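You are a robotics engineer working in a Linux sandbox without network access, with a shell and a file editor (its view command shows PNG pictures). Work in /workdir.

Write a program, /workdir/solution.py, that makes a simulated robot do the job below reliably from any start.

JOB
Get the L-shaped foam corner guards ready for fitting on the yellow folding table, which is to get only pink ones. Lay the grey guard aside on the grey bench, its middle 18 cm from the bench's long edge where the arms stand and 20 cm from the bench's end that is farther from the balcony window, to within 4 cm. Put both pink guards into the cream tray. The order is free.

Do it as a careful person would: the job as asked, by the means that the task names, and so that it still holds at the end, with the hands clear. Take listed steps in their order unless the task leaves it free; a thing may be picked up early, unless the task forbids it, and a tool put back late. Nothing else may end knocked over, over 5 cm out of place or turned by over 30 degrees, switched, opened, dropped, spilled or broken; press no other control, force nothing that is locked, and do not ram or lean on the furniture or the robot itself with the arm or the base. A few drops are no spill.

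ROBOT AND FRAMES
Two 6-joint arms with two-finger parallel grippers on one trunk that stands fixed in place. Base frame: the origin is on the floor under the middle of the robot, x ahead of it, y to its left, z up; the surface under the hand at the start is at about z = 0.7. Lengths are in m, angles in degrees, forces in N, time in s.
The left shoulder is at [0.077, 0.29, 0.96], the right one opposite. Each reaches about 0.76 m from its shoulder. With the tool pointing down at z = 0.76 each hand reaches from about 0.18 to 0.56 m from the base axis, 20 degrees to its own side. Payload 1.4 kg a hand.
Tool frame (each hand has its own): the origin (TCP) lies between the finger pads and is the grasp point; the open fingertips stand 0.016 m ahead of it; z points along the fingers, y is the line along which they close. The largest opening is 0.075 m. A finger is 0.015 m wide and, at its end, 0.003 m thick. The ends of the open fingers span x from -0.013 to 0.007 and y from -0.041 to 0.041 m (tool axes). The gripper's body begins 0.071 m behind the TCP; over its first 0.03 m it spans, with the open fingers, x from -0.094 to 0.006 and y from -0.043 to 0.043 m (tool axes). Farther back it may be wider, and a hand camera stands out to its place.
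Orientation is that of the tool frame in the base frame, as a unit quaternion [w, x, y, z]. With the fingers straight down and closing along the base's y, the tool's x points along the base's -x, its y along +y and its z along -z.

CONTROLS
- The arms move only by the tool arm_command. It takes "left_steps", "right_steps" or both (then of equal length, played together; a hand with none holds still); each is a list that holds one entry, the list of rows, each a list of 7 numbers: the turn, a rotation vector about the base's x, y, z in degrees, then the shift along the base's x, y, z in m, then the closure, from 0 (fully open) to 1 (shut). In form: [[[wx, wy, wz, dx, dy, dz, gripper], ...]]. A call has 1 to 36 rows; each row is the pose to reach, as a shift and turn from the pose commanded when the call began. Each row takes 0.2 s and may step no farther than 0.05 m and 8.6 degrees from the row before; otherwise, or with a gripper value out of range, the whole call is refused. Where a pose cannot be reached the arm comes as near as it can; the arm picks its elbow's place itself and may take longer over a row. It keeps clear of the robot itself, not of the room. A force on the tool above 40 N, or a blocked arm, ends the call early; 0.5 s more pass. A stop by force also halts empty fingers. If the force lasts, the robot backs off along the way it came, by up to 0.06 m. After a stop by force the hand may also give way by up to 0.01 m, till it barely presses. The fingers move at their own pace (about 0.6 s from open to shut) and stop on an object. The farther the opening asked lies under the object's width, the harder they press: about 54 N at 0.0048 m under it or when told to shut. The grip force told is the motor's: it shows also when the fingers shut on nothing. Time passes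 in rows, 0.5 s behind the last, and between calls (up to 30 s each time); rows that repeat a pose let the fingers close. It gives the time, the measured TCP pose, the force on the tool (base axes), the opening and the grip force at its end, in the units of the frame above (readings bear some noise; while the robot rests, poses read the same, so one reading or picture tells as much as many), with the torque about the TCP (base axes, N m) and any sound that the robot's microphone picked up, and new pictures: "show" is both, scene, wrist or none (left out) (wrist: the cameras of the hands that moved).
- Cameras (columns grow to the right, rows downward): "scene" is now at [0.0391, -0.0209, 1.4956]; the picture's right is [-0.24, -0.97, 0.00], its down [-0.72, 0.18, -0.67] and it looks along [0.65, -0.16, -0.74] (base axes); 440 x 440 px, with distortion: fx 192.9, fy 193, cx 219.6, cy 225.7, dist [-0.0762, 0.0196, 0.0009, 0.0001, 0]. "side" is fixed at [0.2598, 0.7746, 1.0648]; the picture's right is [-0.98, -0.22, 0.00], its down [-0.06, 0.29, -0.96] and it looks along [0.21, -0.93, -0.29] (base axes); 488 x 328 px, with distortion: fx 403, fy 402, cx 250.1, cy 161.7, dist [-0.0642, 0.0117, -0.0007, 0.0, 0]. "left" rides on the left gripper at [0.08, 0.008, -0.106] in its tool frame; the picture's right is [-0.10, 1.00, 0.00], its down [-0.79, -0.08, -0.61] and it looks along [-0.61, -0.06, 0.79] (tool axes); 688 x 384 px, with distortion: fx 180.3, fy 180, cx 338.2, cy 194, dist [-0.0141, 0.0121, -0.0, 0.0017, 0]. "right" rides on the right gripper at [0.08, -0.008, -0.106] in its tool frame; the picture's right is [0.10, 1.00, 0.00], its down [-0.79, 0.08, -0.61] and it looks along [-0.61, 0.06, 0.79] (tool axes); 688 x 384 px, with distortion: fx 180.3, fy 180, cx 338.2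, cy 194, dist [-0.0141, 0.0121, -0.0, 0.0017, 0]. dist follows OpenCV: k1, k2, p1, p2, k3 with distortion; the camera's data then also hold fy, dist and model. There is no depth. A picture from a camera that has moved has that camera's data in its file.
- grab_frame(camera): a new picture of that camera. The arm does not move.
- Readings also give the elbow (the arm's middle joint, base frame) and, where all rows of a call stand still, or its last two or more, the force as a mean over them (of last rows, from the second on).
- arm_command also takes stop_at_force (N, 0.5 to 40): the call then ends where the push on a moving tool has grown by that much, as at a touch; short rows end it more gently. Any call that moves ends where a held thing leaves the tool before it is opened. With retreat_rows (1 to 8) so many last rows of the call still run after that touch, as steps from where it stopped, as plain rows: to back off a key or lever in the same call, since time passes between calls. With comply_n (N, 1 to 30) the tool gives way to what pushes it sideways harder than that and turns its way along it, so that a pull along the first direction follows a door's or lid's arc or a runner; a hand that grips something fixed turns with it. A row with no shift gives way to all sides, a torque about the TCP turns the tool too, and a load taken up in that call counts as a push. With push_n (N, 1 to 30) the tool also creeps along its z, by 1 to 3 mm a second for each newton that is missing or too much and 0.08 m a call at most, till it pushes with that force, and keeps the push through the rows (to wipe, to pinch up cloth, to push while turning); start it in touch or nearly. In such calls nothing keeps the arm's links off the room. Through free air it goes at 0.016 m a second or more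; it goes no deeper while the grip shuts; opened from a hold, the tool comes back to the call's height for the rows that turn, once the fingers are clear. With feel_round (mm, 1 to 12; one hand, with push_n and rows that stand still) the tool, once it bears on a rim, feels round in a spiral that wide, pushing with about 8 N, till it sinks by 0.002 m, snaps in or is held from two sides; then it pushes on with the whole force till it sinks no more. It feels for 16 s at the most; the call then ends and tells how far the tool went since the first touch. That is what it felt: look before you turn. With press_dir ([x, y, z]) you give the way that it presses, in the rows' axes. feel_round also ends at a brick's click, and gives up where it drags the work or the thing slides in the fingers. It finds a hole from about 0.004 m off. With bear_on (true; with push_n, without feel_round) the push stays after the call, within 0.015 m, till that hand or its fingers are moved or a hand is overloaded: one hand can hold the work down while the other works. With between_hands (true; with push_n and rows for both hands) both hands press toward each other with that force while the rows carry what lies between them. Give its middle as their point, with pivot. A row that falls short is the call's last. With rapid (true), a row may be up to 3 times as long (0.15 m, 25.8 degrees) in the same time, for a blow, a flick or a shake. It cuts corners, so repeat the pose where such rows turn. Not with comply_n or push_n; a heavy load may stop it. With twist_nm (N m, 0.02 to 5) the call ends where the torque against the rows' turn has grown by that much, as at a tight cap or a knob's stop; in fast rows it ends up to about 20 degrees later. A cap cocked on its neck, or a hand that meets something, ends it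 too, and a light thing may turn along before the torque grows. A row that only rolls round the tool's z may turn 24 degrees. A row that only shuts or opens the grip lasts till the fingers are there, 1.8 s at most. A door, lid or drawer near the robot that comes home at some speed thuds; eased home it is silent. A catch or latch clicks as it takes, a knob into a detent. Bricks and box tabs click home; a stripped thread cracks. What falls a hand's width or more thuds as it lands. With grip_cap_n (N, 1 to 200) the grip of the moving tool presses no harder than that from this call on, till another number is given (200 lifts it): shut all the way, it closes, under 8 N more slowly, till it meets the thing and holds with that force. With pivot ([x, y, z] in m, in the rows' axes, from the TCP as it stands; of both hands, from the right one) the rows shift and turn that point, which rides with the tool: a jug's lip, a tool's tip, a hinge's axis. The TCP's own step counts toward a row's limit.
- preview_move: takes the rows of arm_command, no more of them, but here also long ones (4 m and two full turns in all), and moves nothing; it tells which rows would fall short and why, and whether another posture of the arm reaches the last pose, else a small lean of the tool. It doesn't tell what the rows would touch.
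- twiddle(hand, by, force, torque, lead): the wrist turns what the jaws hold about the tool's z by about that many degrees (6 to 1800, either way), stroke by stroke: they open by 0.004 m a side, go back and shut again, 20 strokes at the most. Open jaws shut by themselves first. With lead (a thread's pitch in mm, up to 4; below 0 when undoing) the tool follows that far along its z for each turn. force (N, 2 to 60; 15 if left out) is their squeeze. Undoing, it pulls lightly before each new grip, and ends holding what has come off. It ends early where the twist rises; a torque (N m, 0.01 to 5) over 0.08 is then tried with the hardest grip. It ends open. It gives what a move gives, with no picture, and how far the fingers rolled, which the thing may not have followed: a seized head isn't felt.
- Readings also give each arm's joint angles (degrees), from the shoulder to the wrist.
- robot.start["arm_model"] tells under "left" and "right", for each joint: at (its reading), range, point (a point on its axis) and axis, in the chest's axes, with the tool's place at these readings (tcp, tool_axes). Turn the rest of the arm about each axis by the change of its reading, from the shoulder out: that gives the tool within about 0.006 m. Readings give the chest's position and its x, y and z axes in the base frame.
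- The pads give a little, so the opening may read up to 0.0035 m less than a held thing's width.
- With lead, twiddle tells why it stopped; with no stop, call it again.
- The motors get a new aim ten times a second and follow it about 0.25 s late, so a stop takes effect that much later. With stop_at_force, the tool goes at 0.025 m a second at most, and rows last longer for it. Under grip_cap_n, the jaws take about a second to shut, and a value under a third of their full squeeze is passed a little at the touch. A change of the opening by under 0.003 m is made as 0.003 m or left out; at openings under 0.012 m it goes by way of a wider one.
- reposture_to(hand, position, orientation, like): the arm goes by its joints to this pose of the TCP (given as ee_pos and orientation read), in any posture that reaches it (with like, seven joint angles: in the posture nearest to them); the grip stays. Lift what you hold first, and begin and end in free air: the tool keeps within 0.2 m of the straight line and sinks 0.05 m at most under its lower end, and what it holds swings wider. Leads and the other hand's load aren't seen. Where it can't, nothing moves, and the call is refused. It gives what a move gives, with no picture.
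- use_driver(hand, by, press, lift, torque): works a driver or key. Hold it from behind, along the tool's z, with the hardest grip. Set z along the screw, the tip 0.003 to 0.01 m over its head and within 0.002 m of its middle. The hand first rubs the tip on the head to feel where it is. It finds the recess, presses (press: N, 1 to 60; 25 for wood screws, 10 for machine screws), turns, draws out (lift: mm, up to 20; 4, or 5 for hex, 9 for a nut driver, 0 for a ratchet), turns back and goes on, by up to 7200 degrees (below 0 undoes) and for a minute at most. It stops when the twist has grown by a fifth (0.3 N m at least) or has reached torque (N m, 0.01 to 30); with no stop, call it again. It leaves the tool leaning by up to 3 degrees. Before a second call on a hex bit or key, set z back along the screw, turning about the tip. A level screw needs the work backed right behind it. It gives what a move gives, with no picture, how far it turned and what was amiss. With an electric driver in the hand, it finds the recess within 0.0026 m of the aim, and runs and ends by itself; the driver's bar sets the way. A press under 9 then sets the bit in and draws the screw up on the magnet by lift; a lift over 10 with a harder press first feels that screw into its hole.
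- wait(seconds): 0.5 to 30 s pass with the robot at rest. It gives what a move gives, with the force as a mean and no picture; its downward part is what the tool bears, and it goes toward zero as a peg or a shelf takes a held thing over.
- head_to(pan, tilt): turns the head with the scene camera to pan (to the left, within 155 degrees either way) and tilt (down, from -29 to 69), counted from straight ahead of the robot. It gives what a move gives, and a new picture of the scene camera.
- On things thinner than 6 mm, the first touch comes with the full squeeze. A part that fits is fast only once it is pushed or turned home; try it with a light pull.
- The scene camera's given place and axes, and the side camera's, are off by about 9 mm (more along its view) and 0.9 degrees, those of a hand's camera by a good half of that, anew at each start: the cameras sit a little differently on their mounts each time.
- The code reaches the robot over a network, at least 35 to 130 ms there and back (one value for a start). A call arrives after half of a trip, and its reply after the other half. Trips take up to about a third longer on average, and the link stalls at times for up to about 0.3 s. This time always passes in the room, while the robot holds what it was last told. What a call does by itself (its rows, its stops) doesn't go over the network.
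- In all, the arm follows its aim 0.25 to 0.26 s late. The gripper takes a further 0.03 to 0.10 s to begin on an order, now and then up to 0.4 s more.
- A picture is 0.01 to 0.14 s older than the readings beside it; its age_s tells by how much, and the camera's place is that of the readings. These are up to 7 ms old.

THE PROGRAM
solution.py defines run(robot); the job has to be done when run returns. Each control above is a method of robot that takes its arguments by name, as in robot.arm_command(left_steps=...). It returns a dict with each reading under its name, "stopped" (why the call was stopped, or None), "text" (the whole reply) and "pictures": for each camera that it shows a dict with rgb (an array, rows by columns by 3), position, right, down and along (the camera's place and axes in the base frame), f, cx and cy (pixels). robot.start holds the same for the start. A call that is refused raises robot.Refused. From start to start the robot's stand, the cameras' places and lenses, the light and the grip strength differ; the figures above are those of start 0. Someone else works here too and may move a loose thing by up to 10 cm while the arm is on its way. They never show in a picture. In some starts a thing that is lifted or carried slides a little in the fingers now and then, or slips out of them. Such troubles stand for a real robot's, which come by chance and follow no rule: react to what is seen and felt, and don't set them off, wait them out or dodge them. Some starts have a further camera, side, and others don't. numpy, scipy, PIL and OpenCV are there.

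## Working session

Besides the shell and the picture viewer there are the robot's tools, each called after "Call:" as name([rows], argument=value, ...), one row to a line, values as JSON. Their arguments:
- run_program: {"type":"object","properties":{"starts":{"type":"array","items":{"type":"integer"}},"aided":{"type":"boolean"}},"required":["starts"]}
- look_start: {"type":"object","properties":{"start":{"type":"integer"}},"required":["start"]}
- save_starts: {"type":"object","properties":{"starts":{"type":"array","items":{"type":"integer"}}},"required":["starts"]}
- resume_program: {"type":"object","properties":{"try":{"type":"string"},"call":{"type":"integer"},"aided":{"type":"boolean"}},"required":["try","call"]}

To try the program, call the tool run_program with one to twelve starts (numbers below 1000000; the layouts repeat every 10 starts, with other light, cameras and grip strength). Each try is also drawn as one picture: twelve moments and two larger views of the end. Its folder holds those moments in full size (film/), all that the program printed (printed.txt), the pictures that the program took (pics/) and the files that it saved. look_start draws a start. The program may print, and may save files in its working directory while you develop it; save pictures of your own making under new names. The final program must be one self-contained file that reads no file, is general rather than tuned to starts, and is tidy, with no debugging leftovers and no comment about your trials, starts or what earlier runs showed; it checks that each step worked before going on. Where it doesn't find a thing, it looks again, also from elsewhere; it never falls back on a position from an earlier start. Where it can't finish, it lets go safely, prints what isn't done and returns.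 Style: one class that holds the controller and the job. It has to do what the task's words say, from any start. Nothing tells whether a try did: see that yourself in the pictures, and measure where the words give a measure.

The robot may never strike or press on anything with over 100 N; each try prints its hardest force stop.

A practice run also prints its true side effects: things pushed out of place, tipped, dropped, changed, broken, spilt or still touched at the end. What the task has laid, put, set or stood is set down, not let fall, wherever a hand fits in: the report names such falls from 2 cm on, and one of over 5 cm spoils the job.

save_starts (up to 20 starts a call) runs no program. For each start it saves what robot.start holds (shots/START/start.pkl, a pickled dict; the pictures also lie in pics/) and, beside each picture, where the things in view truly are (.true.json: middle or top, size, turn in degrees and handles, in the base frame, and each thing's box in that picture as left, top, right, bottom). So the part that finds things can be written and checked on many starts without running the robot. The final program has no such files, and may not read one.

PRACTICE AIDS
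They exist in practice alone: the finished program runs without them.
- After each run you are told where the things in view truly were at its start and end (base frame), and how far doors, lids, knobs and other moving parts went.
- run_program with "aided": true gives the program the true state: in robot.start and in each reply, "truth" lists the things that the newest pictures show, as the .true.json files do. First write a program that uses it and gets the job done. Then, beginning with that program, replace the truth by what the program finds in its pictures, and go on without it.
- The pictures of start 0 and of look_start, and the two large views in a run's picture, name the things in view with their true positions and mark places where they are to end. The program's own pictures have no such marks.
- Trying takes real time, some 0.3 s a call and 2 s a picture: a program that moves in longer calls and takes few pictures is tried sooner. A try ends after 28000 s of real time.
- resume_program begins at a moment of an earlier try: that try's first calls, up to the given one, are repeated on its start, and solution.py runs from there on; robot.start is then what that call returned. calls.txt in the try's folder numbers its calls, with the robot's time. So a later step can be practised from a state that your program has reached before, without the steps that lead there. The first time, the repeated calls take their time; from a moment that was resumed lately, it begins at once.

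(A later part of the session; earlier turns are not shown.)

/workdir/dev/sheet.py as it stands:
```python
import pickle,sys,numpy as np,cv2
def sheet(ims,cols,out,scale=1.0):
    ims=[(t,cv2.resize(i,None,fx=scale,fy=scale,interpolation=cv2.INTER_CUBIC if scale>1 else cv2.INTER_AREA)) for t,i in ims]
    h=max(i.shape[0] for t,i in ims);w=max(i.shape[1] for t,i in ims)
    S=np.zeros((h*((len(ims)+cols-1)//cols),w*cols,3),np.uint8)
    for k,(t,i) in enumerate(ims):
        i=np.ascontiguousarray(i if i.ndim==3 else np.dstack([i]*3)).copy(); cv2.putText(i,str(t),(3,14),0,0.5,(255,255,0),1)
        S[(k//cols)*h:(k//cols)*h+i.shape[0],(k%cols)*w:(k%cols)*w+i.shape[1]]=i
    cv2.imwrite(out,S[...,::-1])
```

Call:
run_program(starts=[1,2,3,4,6,8,9,10,11,12,13,14], aided=true)

```text
start 1: the program ran to its end; ended at 122 s after 56 calls; force stops 0; side effects: none; picture: runs/006_start1/film.png
truly, at the start (base frame, m): spare corner guard middle [0.562, -0.08, 0.719], turned -90.0 degrees; grey bench top [0.515, 0.105, 0.7], turned -90.0 degrees; corner guard middle [0.542, 0.12, 0.717], turned -90.0 degrees; guard tray middle [0.54, -0.08, 0.717], turned -90.0 degrees; corner guard middle [0.562, 0.28, 0.717], turned -90.0 degrees
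truly, at the end (base frame, m): spare corner guard middle [0.549, -0.301, 0.717], turned -88.0 degrees; grey bench top [0.515, 0.105, 0.7], turned -90.0 degrees; corner guard middle [0.5, -0.037, 0.719], turned -116.0 degrees; guard tray middle [0.539, -0.079, 0.717], turned -90.0 degrees; corner guard middle [0.567, -0.105, 0.719], turned -89.0 degrees
truly, parts that move: inner table legs turns from 0 (shut) to 60 (open) degrees: -0 at the start, -0 to -0 on the way, -0 at the end

start 2: the program ran to its end; ended at 121 s after 56 calls; force stops 0; side effects: none; picture: runs/006_start2/film.png
truly, at the start (base frame, m): spare corner guard middle [0.512, -0.13, 0.719], turned -90.0 degrees; grey bench top [0.465, 0.055, 0.7], turned -90.0 degrees; corner guard middle [0.492, 0.07, 0.717], turned -90.0 degrees; guard tray middle [0.49, -0.13, 0.717], turned -90.0 degrees; corner guard middle [0.512, 0.23, 0.717], turned -90.0 degrees
truly, at the end (base frame, m): spare corner guard middle [0.503, -0.353, 0.717], turned -92.0 degrees; grey bench top [0.465, 0.055, 0.7], turned -90.0 degrees; corner guard middle [0.459, -0.081, 0.719], turned -127.0 degrees; guard tray middle [0.492, -0.13, 0.717], turned -90.0 degrees; corner guard middle [0.517, -0.158, 0.719], turned -74.0 degrees
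truly, parts that move: spray bottle trigger turns from 0 (shut) to 20 (open) degrees: -0 at the start, -0 to -0 on the way, -0 at the end; inner table legs turns from 0 (shut) to 60 (open) degrees: -0 at the start, -0 to -0 on the way, -0 at the end

start 3: the program ran to its end; ended at 100 s after 43 calls; force stops 0; side effects: none; picture: runs/006_start3/film.png
truly, at the start (base frame, m): spare corner guard middle [0.512, -0.08, 0.719], turned -90.0 degrees; grey bench top [0.465, 0.105, 0.7], turned -90.0 degrees; corner guard middle [0.492, 0.12, 0.717], turned -90.0 degrees; guard tray middle [0.49, -0.08, 0.717], turned -90.0 degrees; corner guard middle [0.512, 0.28, 0.717], turned -90.0 degrees
truly, at the end (base frame, m): spare corner guard middle [0.494, -0.298, 0.717], turned -90.0 degrees; grey bench top [0.465, 0.105, 0.7], turned -90.0 degrees; corner guard middle [0.466, -0.027, 0.719], turned -142.0 degrees; guard tray middle [0.491, -0.081, 0.717], turned -90.0 degrees; corner guard middle [0.46, -0.113, 0.719], turned -125.0 degrees
truly, parts that move: spray bottle trigger turns from 0 (shut) to 20 (open) degrees: -0 at the start, -0 to -0 on the way, -0 at the end

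start 4: the program ran to its end; ended at 126 s after 56 calls; force stops 0; side effects: none; picture: runs/006_start4/film.png
truly, at the start (base frame, m): spare corner guard middle [0.562, -0.08, 0.719], turned -90.0 degrees; grey bench top [0.515, 0.105, 0.7], turned -90.0 degrees; corner guard middle [0.542, 0.12, 0.717], turned -90.0 degrees; guard tray middle [0.54, -0.08, 0.717], turned -90.0 degrees; corner guard middle [0.562, 0.28, 0.717], turned -90.0 degrees
truly, at the end (base frame, m): spare corner guard middle [0.549, -0.303, 0.717], turned -88.0 degrees; grey bench top [0.515, 0.105, 0.7], turned -90.0 degrees; corner guard middle [0.503, -0.036, 0.719], turned -134.0 degrees; guard tray middle [0.541, -0.08, 0.717], turned -90.0 degrees; corner guard middle [0.575, -0.097, 0.719], turned -76.0 degrees
truly, parts that move: spray bottle trigger turns from 0 (shut) to 20 (open) degrees: -0 at the start, -0 to -0 on the way, -0 at the end; inner table legs turns from 0 (shut) to 60 (open) degrees: -0 at the start, -0 to -0 on the way, -0 at the end

start 6: the program ran to its end; ended at 94 s after 40 calls; force stops 0; side effects: corner guard was let fall 3 cm into its place; picture: runs/006_start6/film.png
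truly, at the start (base frame, m): spare corner guard middle [0.512, -0.08, 0.719], turned -90.0 degrees; grey bench top [0.465, 0.105, 0.7], turned -90.0 degrees; corner guard middle [0.492, 0.12, 0.717], turned -90.0 degrees; guard tray middle [0.49, -0.08, 0.717], turned -90.0 degrees; corner guard middle [0.512, 0.28, 0.717], turned -90.0 degrees
truly, at the end (base frame, m): spare corner guard middle [0.496, -0.3, 0.717], turned -89.0 degrees; grey bench top [0.465, 0.105, 0.7], turned -90.0 degrees; corner guard middle [0.518, -0.024, 0.729], turned -143.0 degrees; guard tray middle [0.488, -0.08, 0.717], turned -90.0 degrees; corner guard middle [0.461, -0.08, 0.724], turned -80.0 degrees
truly, parts that move: spray bottle trigger turns from 0 (shut) to 20 (open) degrees: -0 at the start, -0 to -0 on the way, -0 at the end

start 8: the program ran to its end; ended at 95 s after 43 calls; force stops 0; side effects: none; picture: runs/006_start8/film.png
truly, at the start (base frame, m): spare corner guard middle [0.512, -0.13, 0.719], turned -90.0 degrees; grey bench top [0.465, 0.055, 0.7], turned -90.0 degrees; corner guard middle [0.492, 0.07, 0.717], turned -90.0 degrees; guard tray middle [0.49, -0.13, 0.717], turned -90.0 degrees; corner guard middle [0.512, 0.23, 0.717], turned -90.0 degrees
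truly, at the end (base frame, m): spare corner guard middle [0.505, -0.354, 0.717], turned -92.0 degrees; grey bench top [0.465, 0.055, 0.7], turned -90.0 degrees; corner guard middle [0.459, -0.201, 0.719], turned -44.0 degrees; guard tray middle [0.489, -0.151, 0.717], turned -91.0 degrees; corner guard middle [0.463, -0.099, 0.719], turned -152.0 degrees
truly, parts that move: spray bottle trigger turns from 0 (shut) to 20 (open) degrees: -0 at the start, -0 to -0 on the way, -0 at the end; inner table legs turns from 0 (shut) to 60 (open) degrees: -0 at the start, -0 to -0 on the way, -0 at the end

start 9: the program ran to its end; ended at 122 s after 56 calls; force stops 0; side effects: none; picture: runs/006_start9/film.png
truly, at the start (base frame, m): spare corner guard middle [0.512, -0.13, 0.719], turned -90.0 degrees; grey bench top [0.465, 0.055, 0.7], turned -90.0 degrees; corner guard middle [0.492, 0.07, 0.717], turned -90.0 degrees; guard tray middle [0.49, -0.13, 0.717], turned -90.0 degrees; corner guard middle [0.512, 0.23, 0.717], turned -90.0 degrees
truly, at the end (base frame, m): spare corner guard middle [0.495, -0.341, 0.717], turned -97.0 degrees; grey bench top [0.465, 0.055, 0.7], turned -90.0 degrees; corner guard middle [0.45, -0.07, 0.719], turned -122.0 degrees; guard tray middle [0.491, -0.124, 0.717], turned -91.0 degrees; corner guard middle [0.524, -0.151, 0.719], turned -65.0 degrees
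truly, parts that move: spray bottle trigger turns from 0 (shut) to 20 (open) degrees: -0 at the start, -0 to -0 on the way, -0 at the end; inner table legs turns from 0 (shut) to 60 (open) degrees: -0 at the start, -0 to -0 on the way, -0 at the end

start 10: the program ran to its end; ended at 94 s after 43 calls; force stops 0; side effects: none; picture: runs/006_start10/film.png
truly, at the start (base frame, m): spare corner guard middle [0.512, -0.08, 0.719], turned -90.0 degrees; grey bench top [0.465, 0.105, 0.7], turned -90.0 degrees; corner guard middle [0.492, 0.12, 0.717], turned -90.0 degrees; guard tray middle [0.49, -0.08, 0.717], turned -90.0 degrees; corner guard middle [0.512, 0.28, 0.717], turned -90.0 degrees
truly, at the end (base frame, m): spare corner guard middle [0.511, -0.299, 0.717], turned -98.0 degrees; grey bench top [0.465, 0.105, 0.7], turned -90.0 degrees; corner guard middle [0.468, -0.016, 0.719], turned -140.0 degrees; guard tray middle [0.499, -0.079, 0.717], turned -89.0 degrees; corner guard middle [0.46, -0.085, 0.719], turned -132.0 degrees
truly, parts that move: spray bottle trigger turns from 0 (shut) to 20 (open) degrees: -0 at the start, -0 to -0 on the way, -0 at the end

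start 11: the program ran to its end; ended at 124 s after 56 calls; force stops 0; side effects: none; picture: runs/006_start11/film.png
truly, at the start (base frame, m): spare corner guard middle [0.562, -0.08, 0.719], turned -90.0 degrees; grey bench top [0.515, 0.105, 0.7], turned -90.0 degrees; corner guard middle [0.542, 0.12, 0.717], turned -90.0 degrees; guard tray middle [0.54, -0.08, 0.717], turned -90.0 degrees; corner guard middle [0.562, 0.28, 0.717], turned -90.0 degrees
truly, at the end (base frame, m): spare corner guard middle [0.549, -0.301, 0.717], turned -86.0 degrees; grey bench top [0.515, 0.105, 0.7], turned -90.0 degrees; corner guard middle [0.507, -0.042, 0.719], turned -118.0 degrees; guard tray middle [0.548, -0.083, 0.717], turned -91.0 degrees; corner guard middle [0.56, -0.109, 0.719], turned -71.0 degrees
truly, parts that move: inner table legs turns from 0 (shut) to 60 (open) degrees: -0 at the start, -0 to -0 on the way, -0 at the end

start 12: the program ran to its end; ended at 119 s after 56 calls; force stops 0; side effects: none; picture: runs/006_start12/film.png
truly, at the start (base frame, m): spare corner guard middle [0.512, -0.13, 0.719], turned -90.0 degrees; grey bench top [0.465, 0.055, 0.7], turned -90.0 degrees; corner guard middle [0.492, 0.07, 0.717], turned -90.0 degrees; guard tray middle [0.49, -0.13, 0.717], turned -90.0 degrees; corner guard middle [0.512, 0.23, 0.717], turned -90.0 degrees
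truly, at the end (base frame, m): spare corner guard middle [0.504, -0.354, 0.717], turned -92.0 degrees; grey bench top [0.465, 0.055, 0.7], turned -90.0 degrees; corner guard middle [0.457, -0.082, 0.719], turned -122.0 degrees; guard tray middle [0.497, -0.129, 0.717], turned -90.0 degrees; corner guard middle [0.525, -0.151, 0.719], turned -102.0 degrees
truly, parts that move: spray bottle trigger turns from 0 (shut) to 20 (open) degrees: -0 at the start, -0 to -0 on the way, -0 at the end; inner table legs turns from 0 (shut) to 60 (open) degrees: -0 at the start, -0 to -0 on the way, -0 at the end

start 13: the program ran to its end; ended at 96 s after 43 calls; force stops 0; side effects: none; picture: runs/006_start13/film.png
truly, at the start (base frame, m): spare corner guard middle [0.512, -0.08, 0.719], turned -90.0 degrees; grey bench top [0.465, 0.105, 0.7], turned -90.0 degrees; corner guard middle [0.492, 0.12, 0.717], turned -90.0 degrees; guard tray middle [0.49, -0.08, 0.717], turned -90.0 degrees; corner guard middle [0.512, 0.28, 0.717], turned -90.0 degrees
truly, at the end (base frame, m): spare corner guard middle [0.497, -0.3, 0.717], turned -91.0 degrees; grey bench top [0.465, 0.105, 0.7], turned -90.0 degrees; corner guard middle [0.463, -0.025, 0.719], turned -143.0 degrees; guard tray middle [0.49, -0.08, 0.717], turned -90.0 degrees; corner guard middle [0.46, -0.108, 0.719], turned -126.0 degrees
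truly, parts that move: spray bottle trigger turns from 0 (shut) to 20 (open) degrees: -0 at the start, -0 to -0 on the way, -0 at the end

start 14: the program ran to its end; ended at 126 s after 56 calls; force stops 0; side effects: none; picture: runs/006_start14/film.png
truly, at the start (base frame, m): spare corner guard middle [0.562, -0.08, 0.719], turned -90.0 degrees; grey bench top [0.515, 0.105, 0.7], turned -90.0 degrees; corner guard middle [0.542, 0.12, 0.717], turned -90.0 degrees; guard tray middle [0.54, -0.08, 0.717], turned -90.0 degrees; corner guard middle [0.562, 0.28, 0.717], turned -90.0 degrees
truly, at the end (base frame, m): spare corner guard middle [0.551, -0.301, 0.717], turned -89.0 degrees; grey bench top [0.515, 0.105, 0.7], turned -90.0 degrees; corner guard middle [0.503, -0.033, 0.719], turned -134.0 degrees; guard tray middle [0.541, -0.08, 0.717], turned -90.0 degrees; corner guard middle [0.574, -0.095, 0.719], turned -74.0 degrees
truly, parts that move: spray bottle trigger turns from 0 (shut) to 20 (open) degrees: -0 at the start, -0 to -0 on the way, -0 at the end; inner table legs turns from 0 (shut) to 60 (open) degrees: -0 at the start, -0 to -0 on the way, -0 at the end
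```

```bash
cd /workdir; cat > dev/t5.py <<'EOF'
import pickle,glob,re,numpy as np
from scipy.spatial.transform import Rotation as Rot
for d in sorted(glob.glob('runs/00[56]_start*'),key=lambda s:int(s.split('start')[1])):
    L=pickle.load(open(d+'/log.pkl','rb')); txt=open(d+'/debug.txt').read()
    F=re.findall(r'FORCE (\S+)',txt); k=0
    print(d,[l for l in txt.split('\n') if re.search('MOVED|LOST|EMPTY|TEXT|stop',l)])
    for i,(t,r,a) in enumerate(L):
        if t=='shut':
            h='left' if r['left_opening']<0.04 else 'right'
            def g(r):
                G=[x for x in r['truth'] if 'corner' in x['name']]
                p=np.array(r[h+'_ee_pos']); x=min(G,key=lambda x:np.linalg.norm(x['centre']-p))
                w,*v=r[h+'_orientation']; R=Rot.from_quat([*v,w]).as_matrix(); s=R[:,1]; f=np.cross(s,[0,0,1])
                dd=(x['centre']-p)*1000
                return f"[{dd@f:4.0f}{dd@s:4.0f}{dd[2]:4.0f} t{x['tilt']:4d} o{r[h+'_opening']*1000:3.0f}]"
            lean=np.degrees(np.arccos(-a[h][1][2,2]))
            print('  ',h[0],F[k].rjust(4),f'{lean:3.0f}',*[tt[:4]+g(rr) for tt,rr,aa in L[i-1:i+3] if tt!='shut'], 'setz',*[round(rr[h+'_ee_pos'][2]*1000) for tt,rr,aa in L[i:i+7] if tt in('shut','set')]); k+=1
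EOF
python3 dev/t5.py
```

```text
runs/006_start1 []
   r  8.0  30 down[ -29  -9  -7 t  90 o 66] lift[ -31 -16  -7 t  91 o 25] over[ -27 -10  -5 t  92 o 25] setz 727 724
   l  5.0  30 down[ -27  -6  -9 t  90 o 66] lift[ -26 -11 -10 t 100 o 24] over[ -28  -8 -12 t 101 o 24] setz 724 727
   l 12.0  15 down[ -28  -7 -10 t  90 o 66] lift[ -27 -11  -4 t  92 o 24] over[ -26 -12  -6 t  91 o 23] setz 723 724
   r 12.0  30 down[ -31  -8  -9 t  90 o 66] lift[ -35 -15  -8 t  90 o 23] over[ -29 -14  -7 t  93 o 23] setz 726 726
runs/006_start2 []
   r  8.0  10 down[ -27   5  -5 t  90 o 66] lift[ -30  11  -2 t  93 o 26] over[ -26   8  -2 t  93 o 26] setz 722 726
   l 20.0  30 down[ -27  11  -5 t  90 o 66] lift[ -29  13  -6 t 113 o 17] over[ -32  14  -8 t 115 o 17] setz 722 735
   l  5.0  10 down[ -28  -7  -7 t  90 o 67] lift[ -24 -13   2 t 106 o 22] over[ -21 -12   2 t 108 o 22] setz 720 723
   r 20.0  20 down[ -28  -9  -6 t  90 o 66] lift[ -31  -7   4 t 108 o 18] over[ -34 -10   5 t 110 o 17] setz 721 725
runs/006_start3 []
   r 20.0  15 down[ -28   5  -7 t  90 o 66] lift[ -28   5  -4 t  91 o 22] over[ -31   8  -1 t  92 o 21] setz 723 724
   l  8.0  20 down[ -29  10  -7 t  90 o 66] lift[ -29  12  -5 t  94 o 26] over[ -29  15  -6 t  95 o 26] setz 724 727
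   l 20.0  30 down[ -28   7  -8 t  90 o 66] lift[ -28  12  -7 t  93 o 21] over[ -27  14  -9 t  95 o 21] setz 724 730
runs/006_start4 []
   r 20.0  30 down[ -26 -11  -3 t  90 o 66] lift[ -28 -11  -2 t  92 o 22] over[ -28 -10  -1 t  94 o 20] setz 723 722
   l  5.0  30 down[ -28  -5 -10 t  90 o 66] lift[ -29  -9  -8 t  88 o 30] over[ -27  -8  -9 t  89 o 30] setz 724 725
   l 20.0  15 down[ -25  -9  -4 t  90 o 66] lift[ -29  -9  -4 t  93 o 21] over[ -29  -9  -4 t  94 o 20] setz 722 723
   r 20.0  30 down[ -30  -7 -10 t  90 o 66] lift[ -27 -10  -3 t  95 o 20] over[ -26 -14  -3 t 119 o 17] setz 722 732
runs/005_start5 []
   r 20.0  10 down[ -26   9  -5 t  90 o 66] lift[ -31   5   2 t 105 o 18] over[ -37  12   3 t 106 o 16] setz 722 726
   l 20.0  30 down[ -29   9  -9 t  90 o 66] lift[ -30  16  -6 t  91 o 21] over[ -33  18  -9 t  93 o 20] setz 724 728
   l 12.0  10 down[ -29  -6  -9 t  90 o 66] lift[ -30  -6  -5 t  92 o 24] over[ -29  -5  -7 t  92 o 24] setz 724 724
   r 12.0  10 down[ -26   7  -7 t  90 o 66] lift[ -32   1   0 t 103 o 20] over[ -39   5   4 t 106 o 18] setz 721 723
runs/006_start6 ['  53.7 over    left   [ 0.4495 -0.0548  0.791 ] off [-0.2  0.5  4. ] [-0.1 -0.4  0.2] [1.0, -1.4, 0.7] 0.0 23.8 stopped in row 8 (left hand): the held thing left the tool; the commanded pose is now the measured one', "     TEXT ['stopped in row 8 (left hand): the held thing left the tool; the commanded pose is now the measured one']", 'LOST', '     TEXT ["left hand out of reach, approached as far as the arm can: row 1 (row 1: the arm can\'t take that pose from this posture; short by 0.0 m and 4.0 degrees)"]']
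   r  5.0  15 down[ -26   8  -7 t  90 o 66] lift[ -27   8  -1 t  92 o 25] over[ -29   9   0 t  92 o 25] setz 722 723
   l  5.0  20 down[ -30   9  -9 t  90 o 66] lift[ -26  18 -33 t 126 o 21] over[ -32  66 -62 t  20 o  0] setz 723
   l  8.0  30 down[ -26   9  -6 t  90 o 66] lift[ -29  13  -6 t  90 o 26] over[ -36  28 -13 t  96 o 25] setz 723 734
runs/006_start8 []
   r  5.0  10 down[ -28   7  -6 t  90 o 66] lift[ -25  10 -22 t 128 o 22] over[ -28  13 -18 t 126 o 20] setz 721 730
   r  8.0  30 down[ -26 -11  -7 t  90 o 66] lift[ -27 -14  -6 t  90 o 26] over[ -27  -9  -2 t  90 o 26] setz 723 723
   l 12.0  30 down[ -27 -10  -6 t  90 o 66] lift[ -28  -8  -5 t  90 o 23] over[ -25  -2  -9 t  91 o 22] setz 723 728
runs/006_start9 []
   r 20.0  10 down[ -26   9  -3 t  90 o 66] lift[ -31   3   2 t 103 o 17] over[ -38  10   5 t 103 o 16] setz 721 723
   l  5.0  30 down[ -29  10  -8 t  90 o 66] lift[ -29  14  -6 t  91 o 28] over[ -35  14  -7 t  93 o 28] setz 724 726
   l 20.0  10 down[ -29  -6  -9 t  90 o 66] lift[ -29 -14  -3 t 109 o 19] over[ -24 -10  -3 t 111 o 17] setz 723 727
   r  5.0  20 down[ -26 -10  -8 t  90 o 66] lift[ -31 -26  -1 t 107 o 21] over[ -26 -21   3 t 108 o 21] setz 725 723
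runs/006_start10 []
   r 12.0  15 down[ -27   9  -2 t  90 o 66] lift[ -28  15   1 t  96 o 23] over[ -24  13   3 t  97 o 23] setz 721 725
   l 12.0  20 down[ -27   9  -7 t  90 o 66] lift[ -27  17  -4 t  92 o 23] over[ -35  13  -5 t  94 o 23] setz 723 726
   l 12.0  30 down[ -27   9  -8 t  90 o 66] lift[ -29  11  -6 t  90 o 24] over[ -44  19  -9 t  92 o 23] setz 724 728
runs/006_start11 []
   r 12.0  30 down[ -29  -9  -8 t  90 o 66] lift[ -30 -15  -5 t  93 o 23] over[ -27 -10  -4 t  93 o 23] setz 727 724
   l  8.0  30 down[ -28  -4  -9 t  90 o 66] lift[ -27 -11  -6 t  94 o 26] over[ -28  -9  -8 t  97 o 26] setz 725 725
   l  5.0  15 down[ -30  -6 -10 t  90 o 66] lift[ -27 -12  -2 t  94 o 28] over[ -28 -13  -3 t  93 o 28] setz 721 722
   r  5.0  30 down[ -31  -9  -9 t  90 o 66] lift[ -32 -14  -8 t  92 o 24] over[ -27 -13  -6 t  94 o 24] setz 726 726
runs/006_start12 []
   r  8.0  10 down[ -28   5  -6 t  90 o 66] lift[ -28  11   0 t  95 o 26] over[ -23   9   0 t  95 o 26] setz 721 727
   l  8.0  30 down[ -28  11  -5 t  90 o 66] lift[ -28  13  -3 t  91 o 26] over[ -32  12  -5 t  92 o 26] setz 722 725
   l  8.0  10 down[ -28  -6  -9 t  90 o 66] lift[ -28 -11  -3 t  91 o 26] over[ -25  -9  -4 t  92 o 26] setz 722 723
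   r 20.0  10 down[ -26   7  -8 t  90 o 67] lift[ -27  15   1 t 108 o 19] over[ -23  12   3 t 113 o 17] setz 721 724
runs/006_start13 []
   r  8.0  15 down[ -27   4  -8 t  90 o 66] lift[ -28   6  -4 t  92 o 24] over[ -30   8  -2 t  92 o 24] setz 724 722
   l 12.0  20 down[ -31   8  -8 t  90 o 66] lift[ -28  12  -4 t  92 o 23] over[ -29  15  -5 t  93 o 22] setz 723 726
   l 12.0  30 down[ -28   9  -6 t  90 o 66] lift[ -29  11  -5 t  92 o 24] over[ -29  15  -9 t  94 o 23] setz 723 729
runs/006_start14 []
   r  8.0  30 down[ -27 -10  -4 t  90 o 66] lift[ -26 -11  -4 t  93 o 25] over[ -25 -11  -2 t  93 o 24] setz 723 721
   l  5.0  30 down[ -27  -6  -9 t  90 o 66] lift[ -26  -8  -8 t  90 o 26] over[ -26  -7  -9 t  91 o 26] setz 723 726
   l  5.0  15 down[ -29  -7  -8 t  90 o 66] lift[ -27  -9  -4 t  92 o 26] over[ -28  -8  -5 t  92 o 26] setz 722 723
   r 20.0  30 down[ -29  -8  -9 t  90 o 66] lift[ -26 -11  -4 t 113 o 17] over[ -25 -16  -5 t 122 o 16] setz 724 736
```

```bash
cd /workdir; cat > dev/t6.py <<'EOF'
import sys,glob; sys.path.insert(0,'dev')
from sheet import *
L=pickle.load(open('runs/006_start6/log.pkl','rb'))
ims=[]
for i,(t,r,a) in enumerate(L):
    if 17<i and 'left' in r['pictures'] and t in('down','lift','over','off'): ims.append((f'{i} {t}',r['pictures']['left']['rgb'][20:300,150:530])); print(i,t,[(x['centre'],x['yaw'],x['tilt']) for x in r['truth'] if x['name']=='corner guard'])
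sheet(ims,4,'view/a.png',1.1)
ims=[]
for d in sorted(glob.glob('runs/00[56]_start*'),key=lambda s:int(s.split('start')[1]))[:12]:
    L=pickle.load(open(d+'/log.pkl','rb'))
    S=[r for t,r,a in L if t=='survey']
    ims.append((d[5:],S[1]['pictures']['scene']['rgb'][170:310,110:390]))
sheet(ims,3,'view/b.png',2.2)
EOF
python3 dev/t6.py
```

```text
20 down [([0.492, 0.12, 0.717], -90.0, 90), ([0.512, 0.28, 0.717], -90.0, 90)]
22 lift [([0.493, 0.129, 0.744], -84.0, 126), ([0.512, 0.28, 0.717], -90.0, 90)]
23 over [([0.516, -0.023, 0.729], -141.0, 20), ([0.512, 0.28, 0.717], -90.0, 90)]
30 down [([0.516, -0.023, 0.729], -141.0, 20), ([0.512, 0.28, 0.717], -90.0, 90)]
32 lift [([0.516, -0.023, 0.729], -141.0, 20), ([0.507, 0.285, 0.771], -93.0, 90)]
33 over [([0.516, -0.023, 0.729], -141.0, 20), ([0.462, -0.083, 0.777], -93.0, 96)]
37 off [([0.518, -0.024, 0.729], -143.0, 20), ([0.461, -0.08, 0.724], -80.0, 101)]
```

View /workdir/view/a.png

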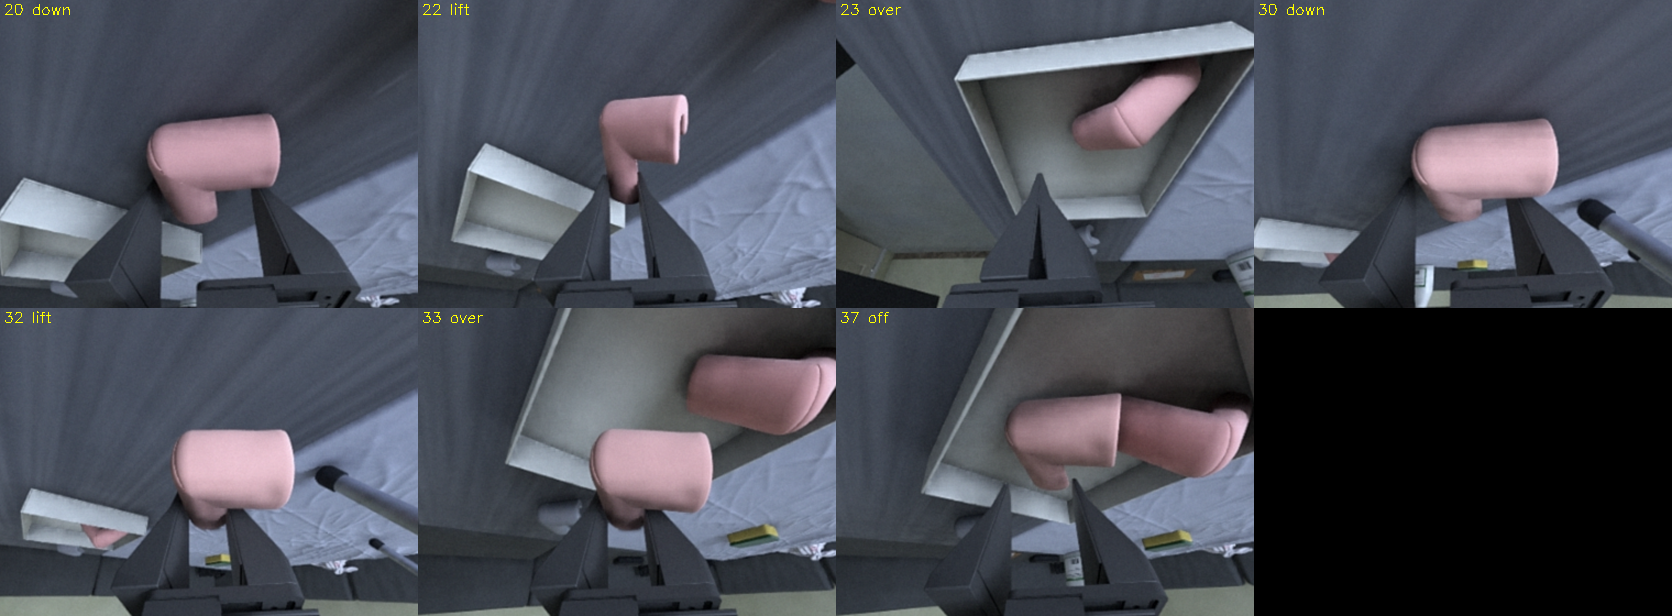

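View /workdir/view/b.png

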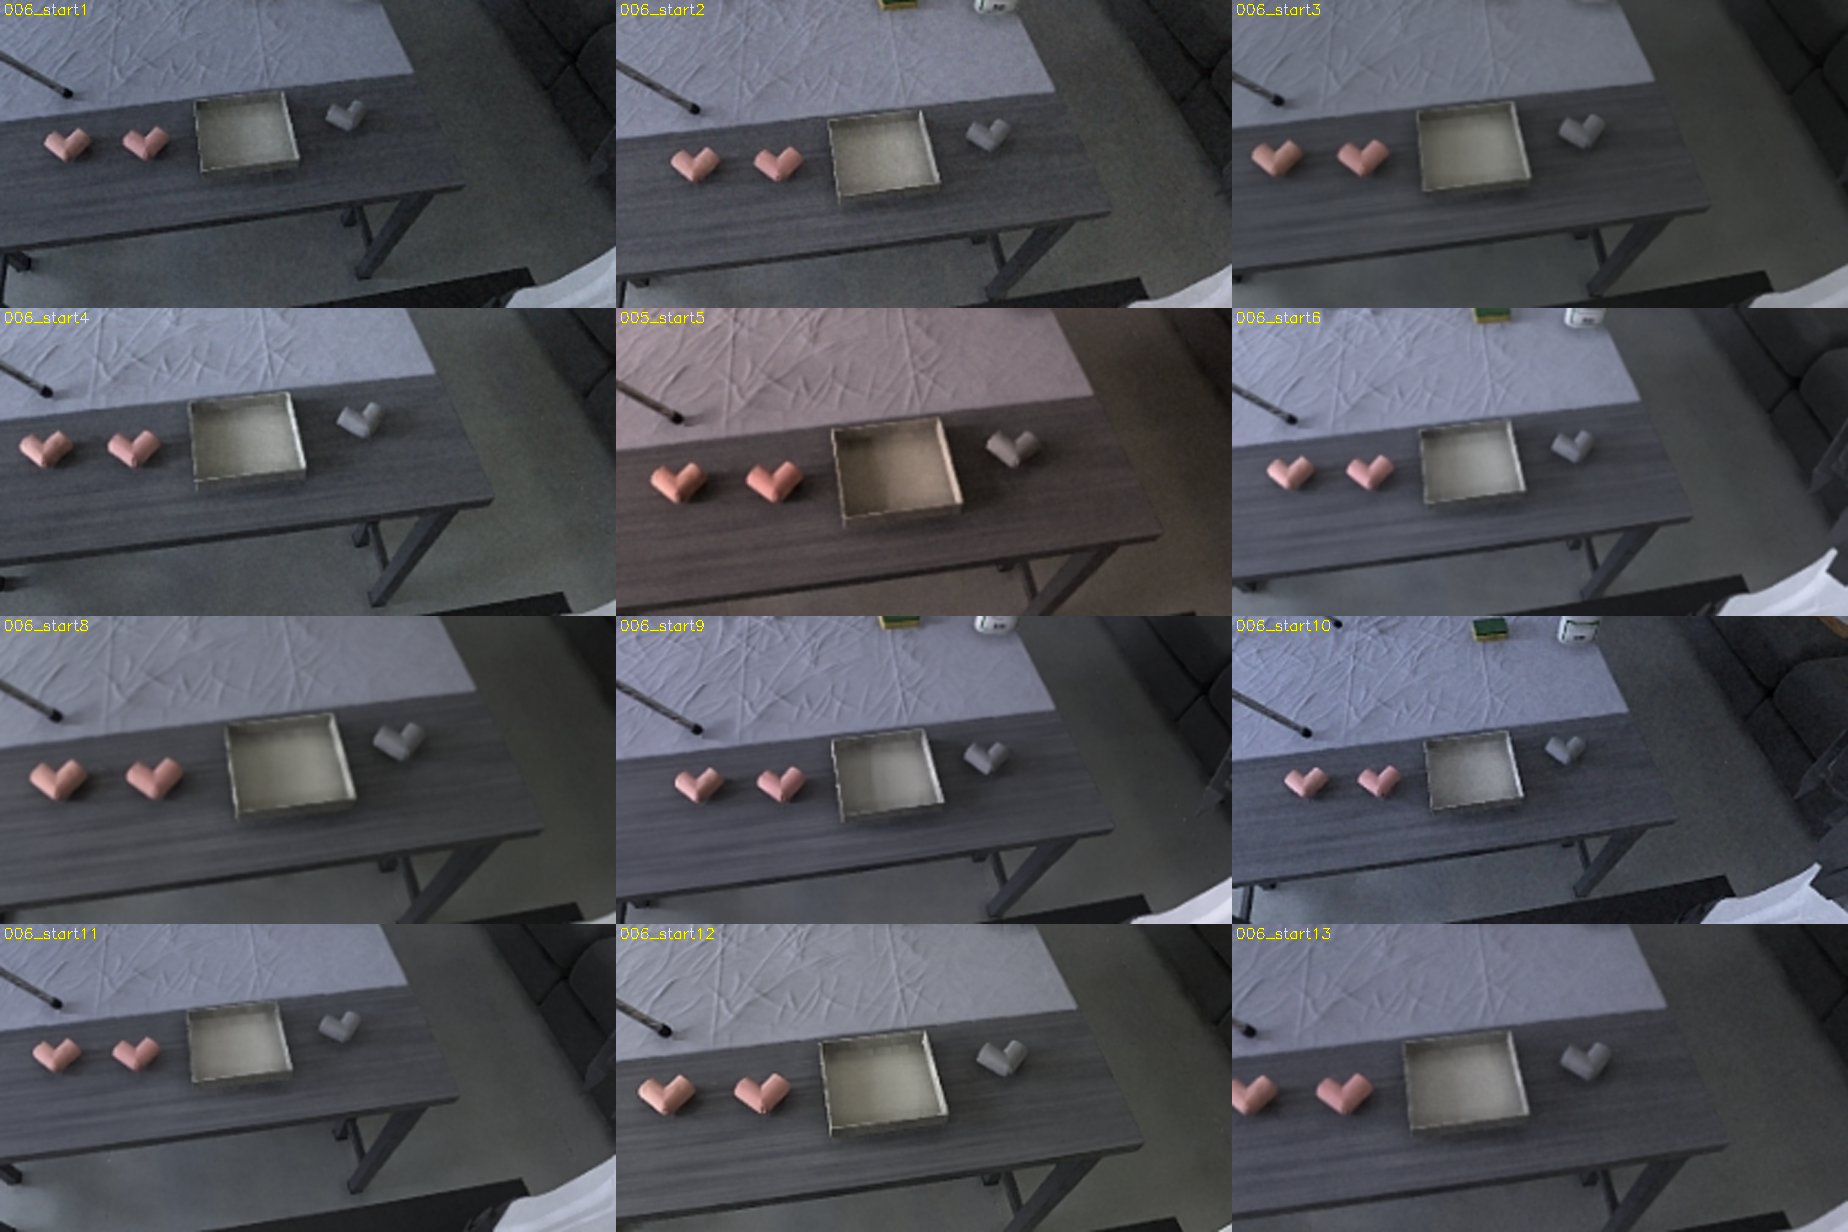

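```bash
cd /workdir; cat > dev/t7.py <<'EOF'
import sys,glob; sys.path.insert(0,'dev')
from sheet import *
def feat(rgb):
    l=np.log(cv2.GaussianBlur(rgb.astype(np.float32),(0,0),0.8)+6)
    return l.mean(2),l[...,0]-l[...,1],l[...,1]-l[...,2]
def vis(rgb):
    L,a,b=feat(rgb); f=lambda x,s:np.clip(128+(x-np.median(x))*s,0,255).astype(np.uint8)
    return [rgb,f(a,700),f(b,700)]
ims=[]
for s in ('006_start1','005_start5','006_start8','006_start10'):
    L=pickle.load(open(f'runs/{s}/log.pkl','rb'))
    r=[r for t,r,a in L if t=='hover'][0]
    ims+=[(s,i[:260,130:560]) for i in vis(r['pictures']['right']['rgb'])]
    r=[r for t,r,a in L if t=='off'][0]
    ims+=[(s,r['pictures']['right']['rgb'][:260,130:560])]
sheet(ims,4,'view/a.png',1)
ims=[]
for s in ('006_start1','005_start5','006_start8','006_start10'):
    L=pickle.load(open(f'runs/{s}/log.pkl','rb'))
    r=[r for t,r,a in L if t=='survey'][0]
    ims+=[(s,i[170:310,130:390]) for i in vis(r['pictures']['scene']['rgb'])]
sheet(ims,3,'view/b.png',2)
EOF
python3 dev/t7.py
```

```text
(no output)
```

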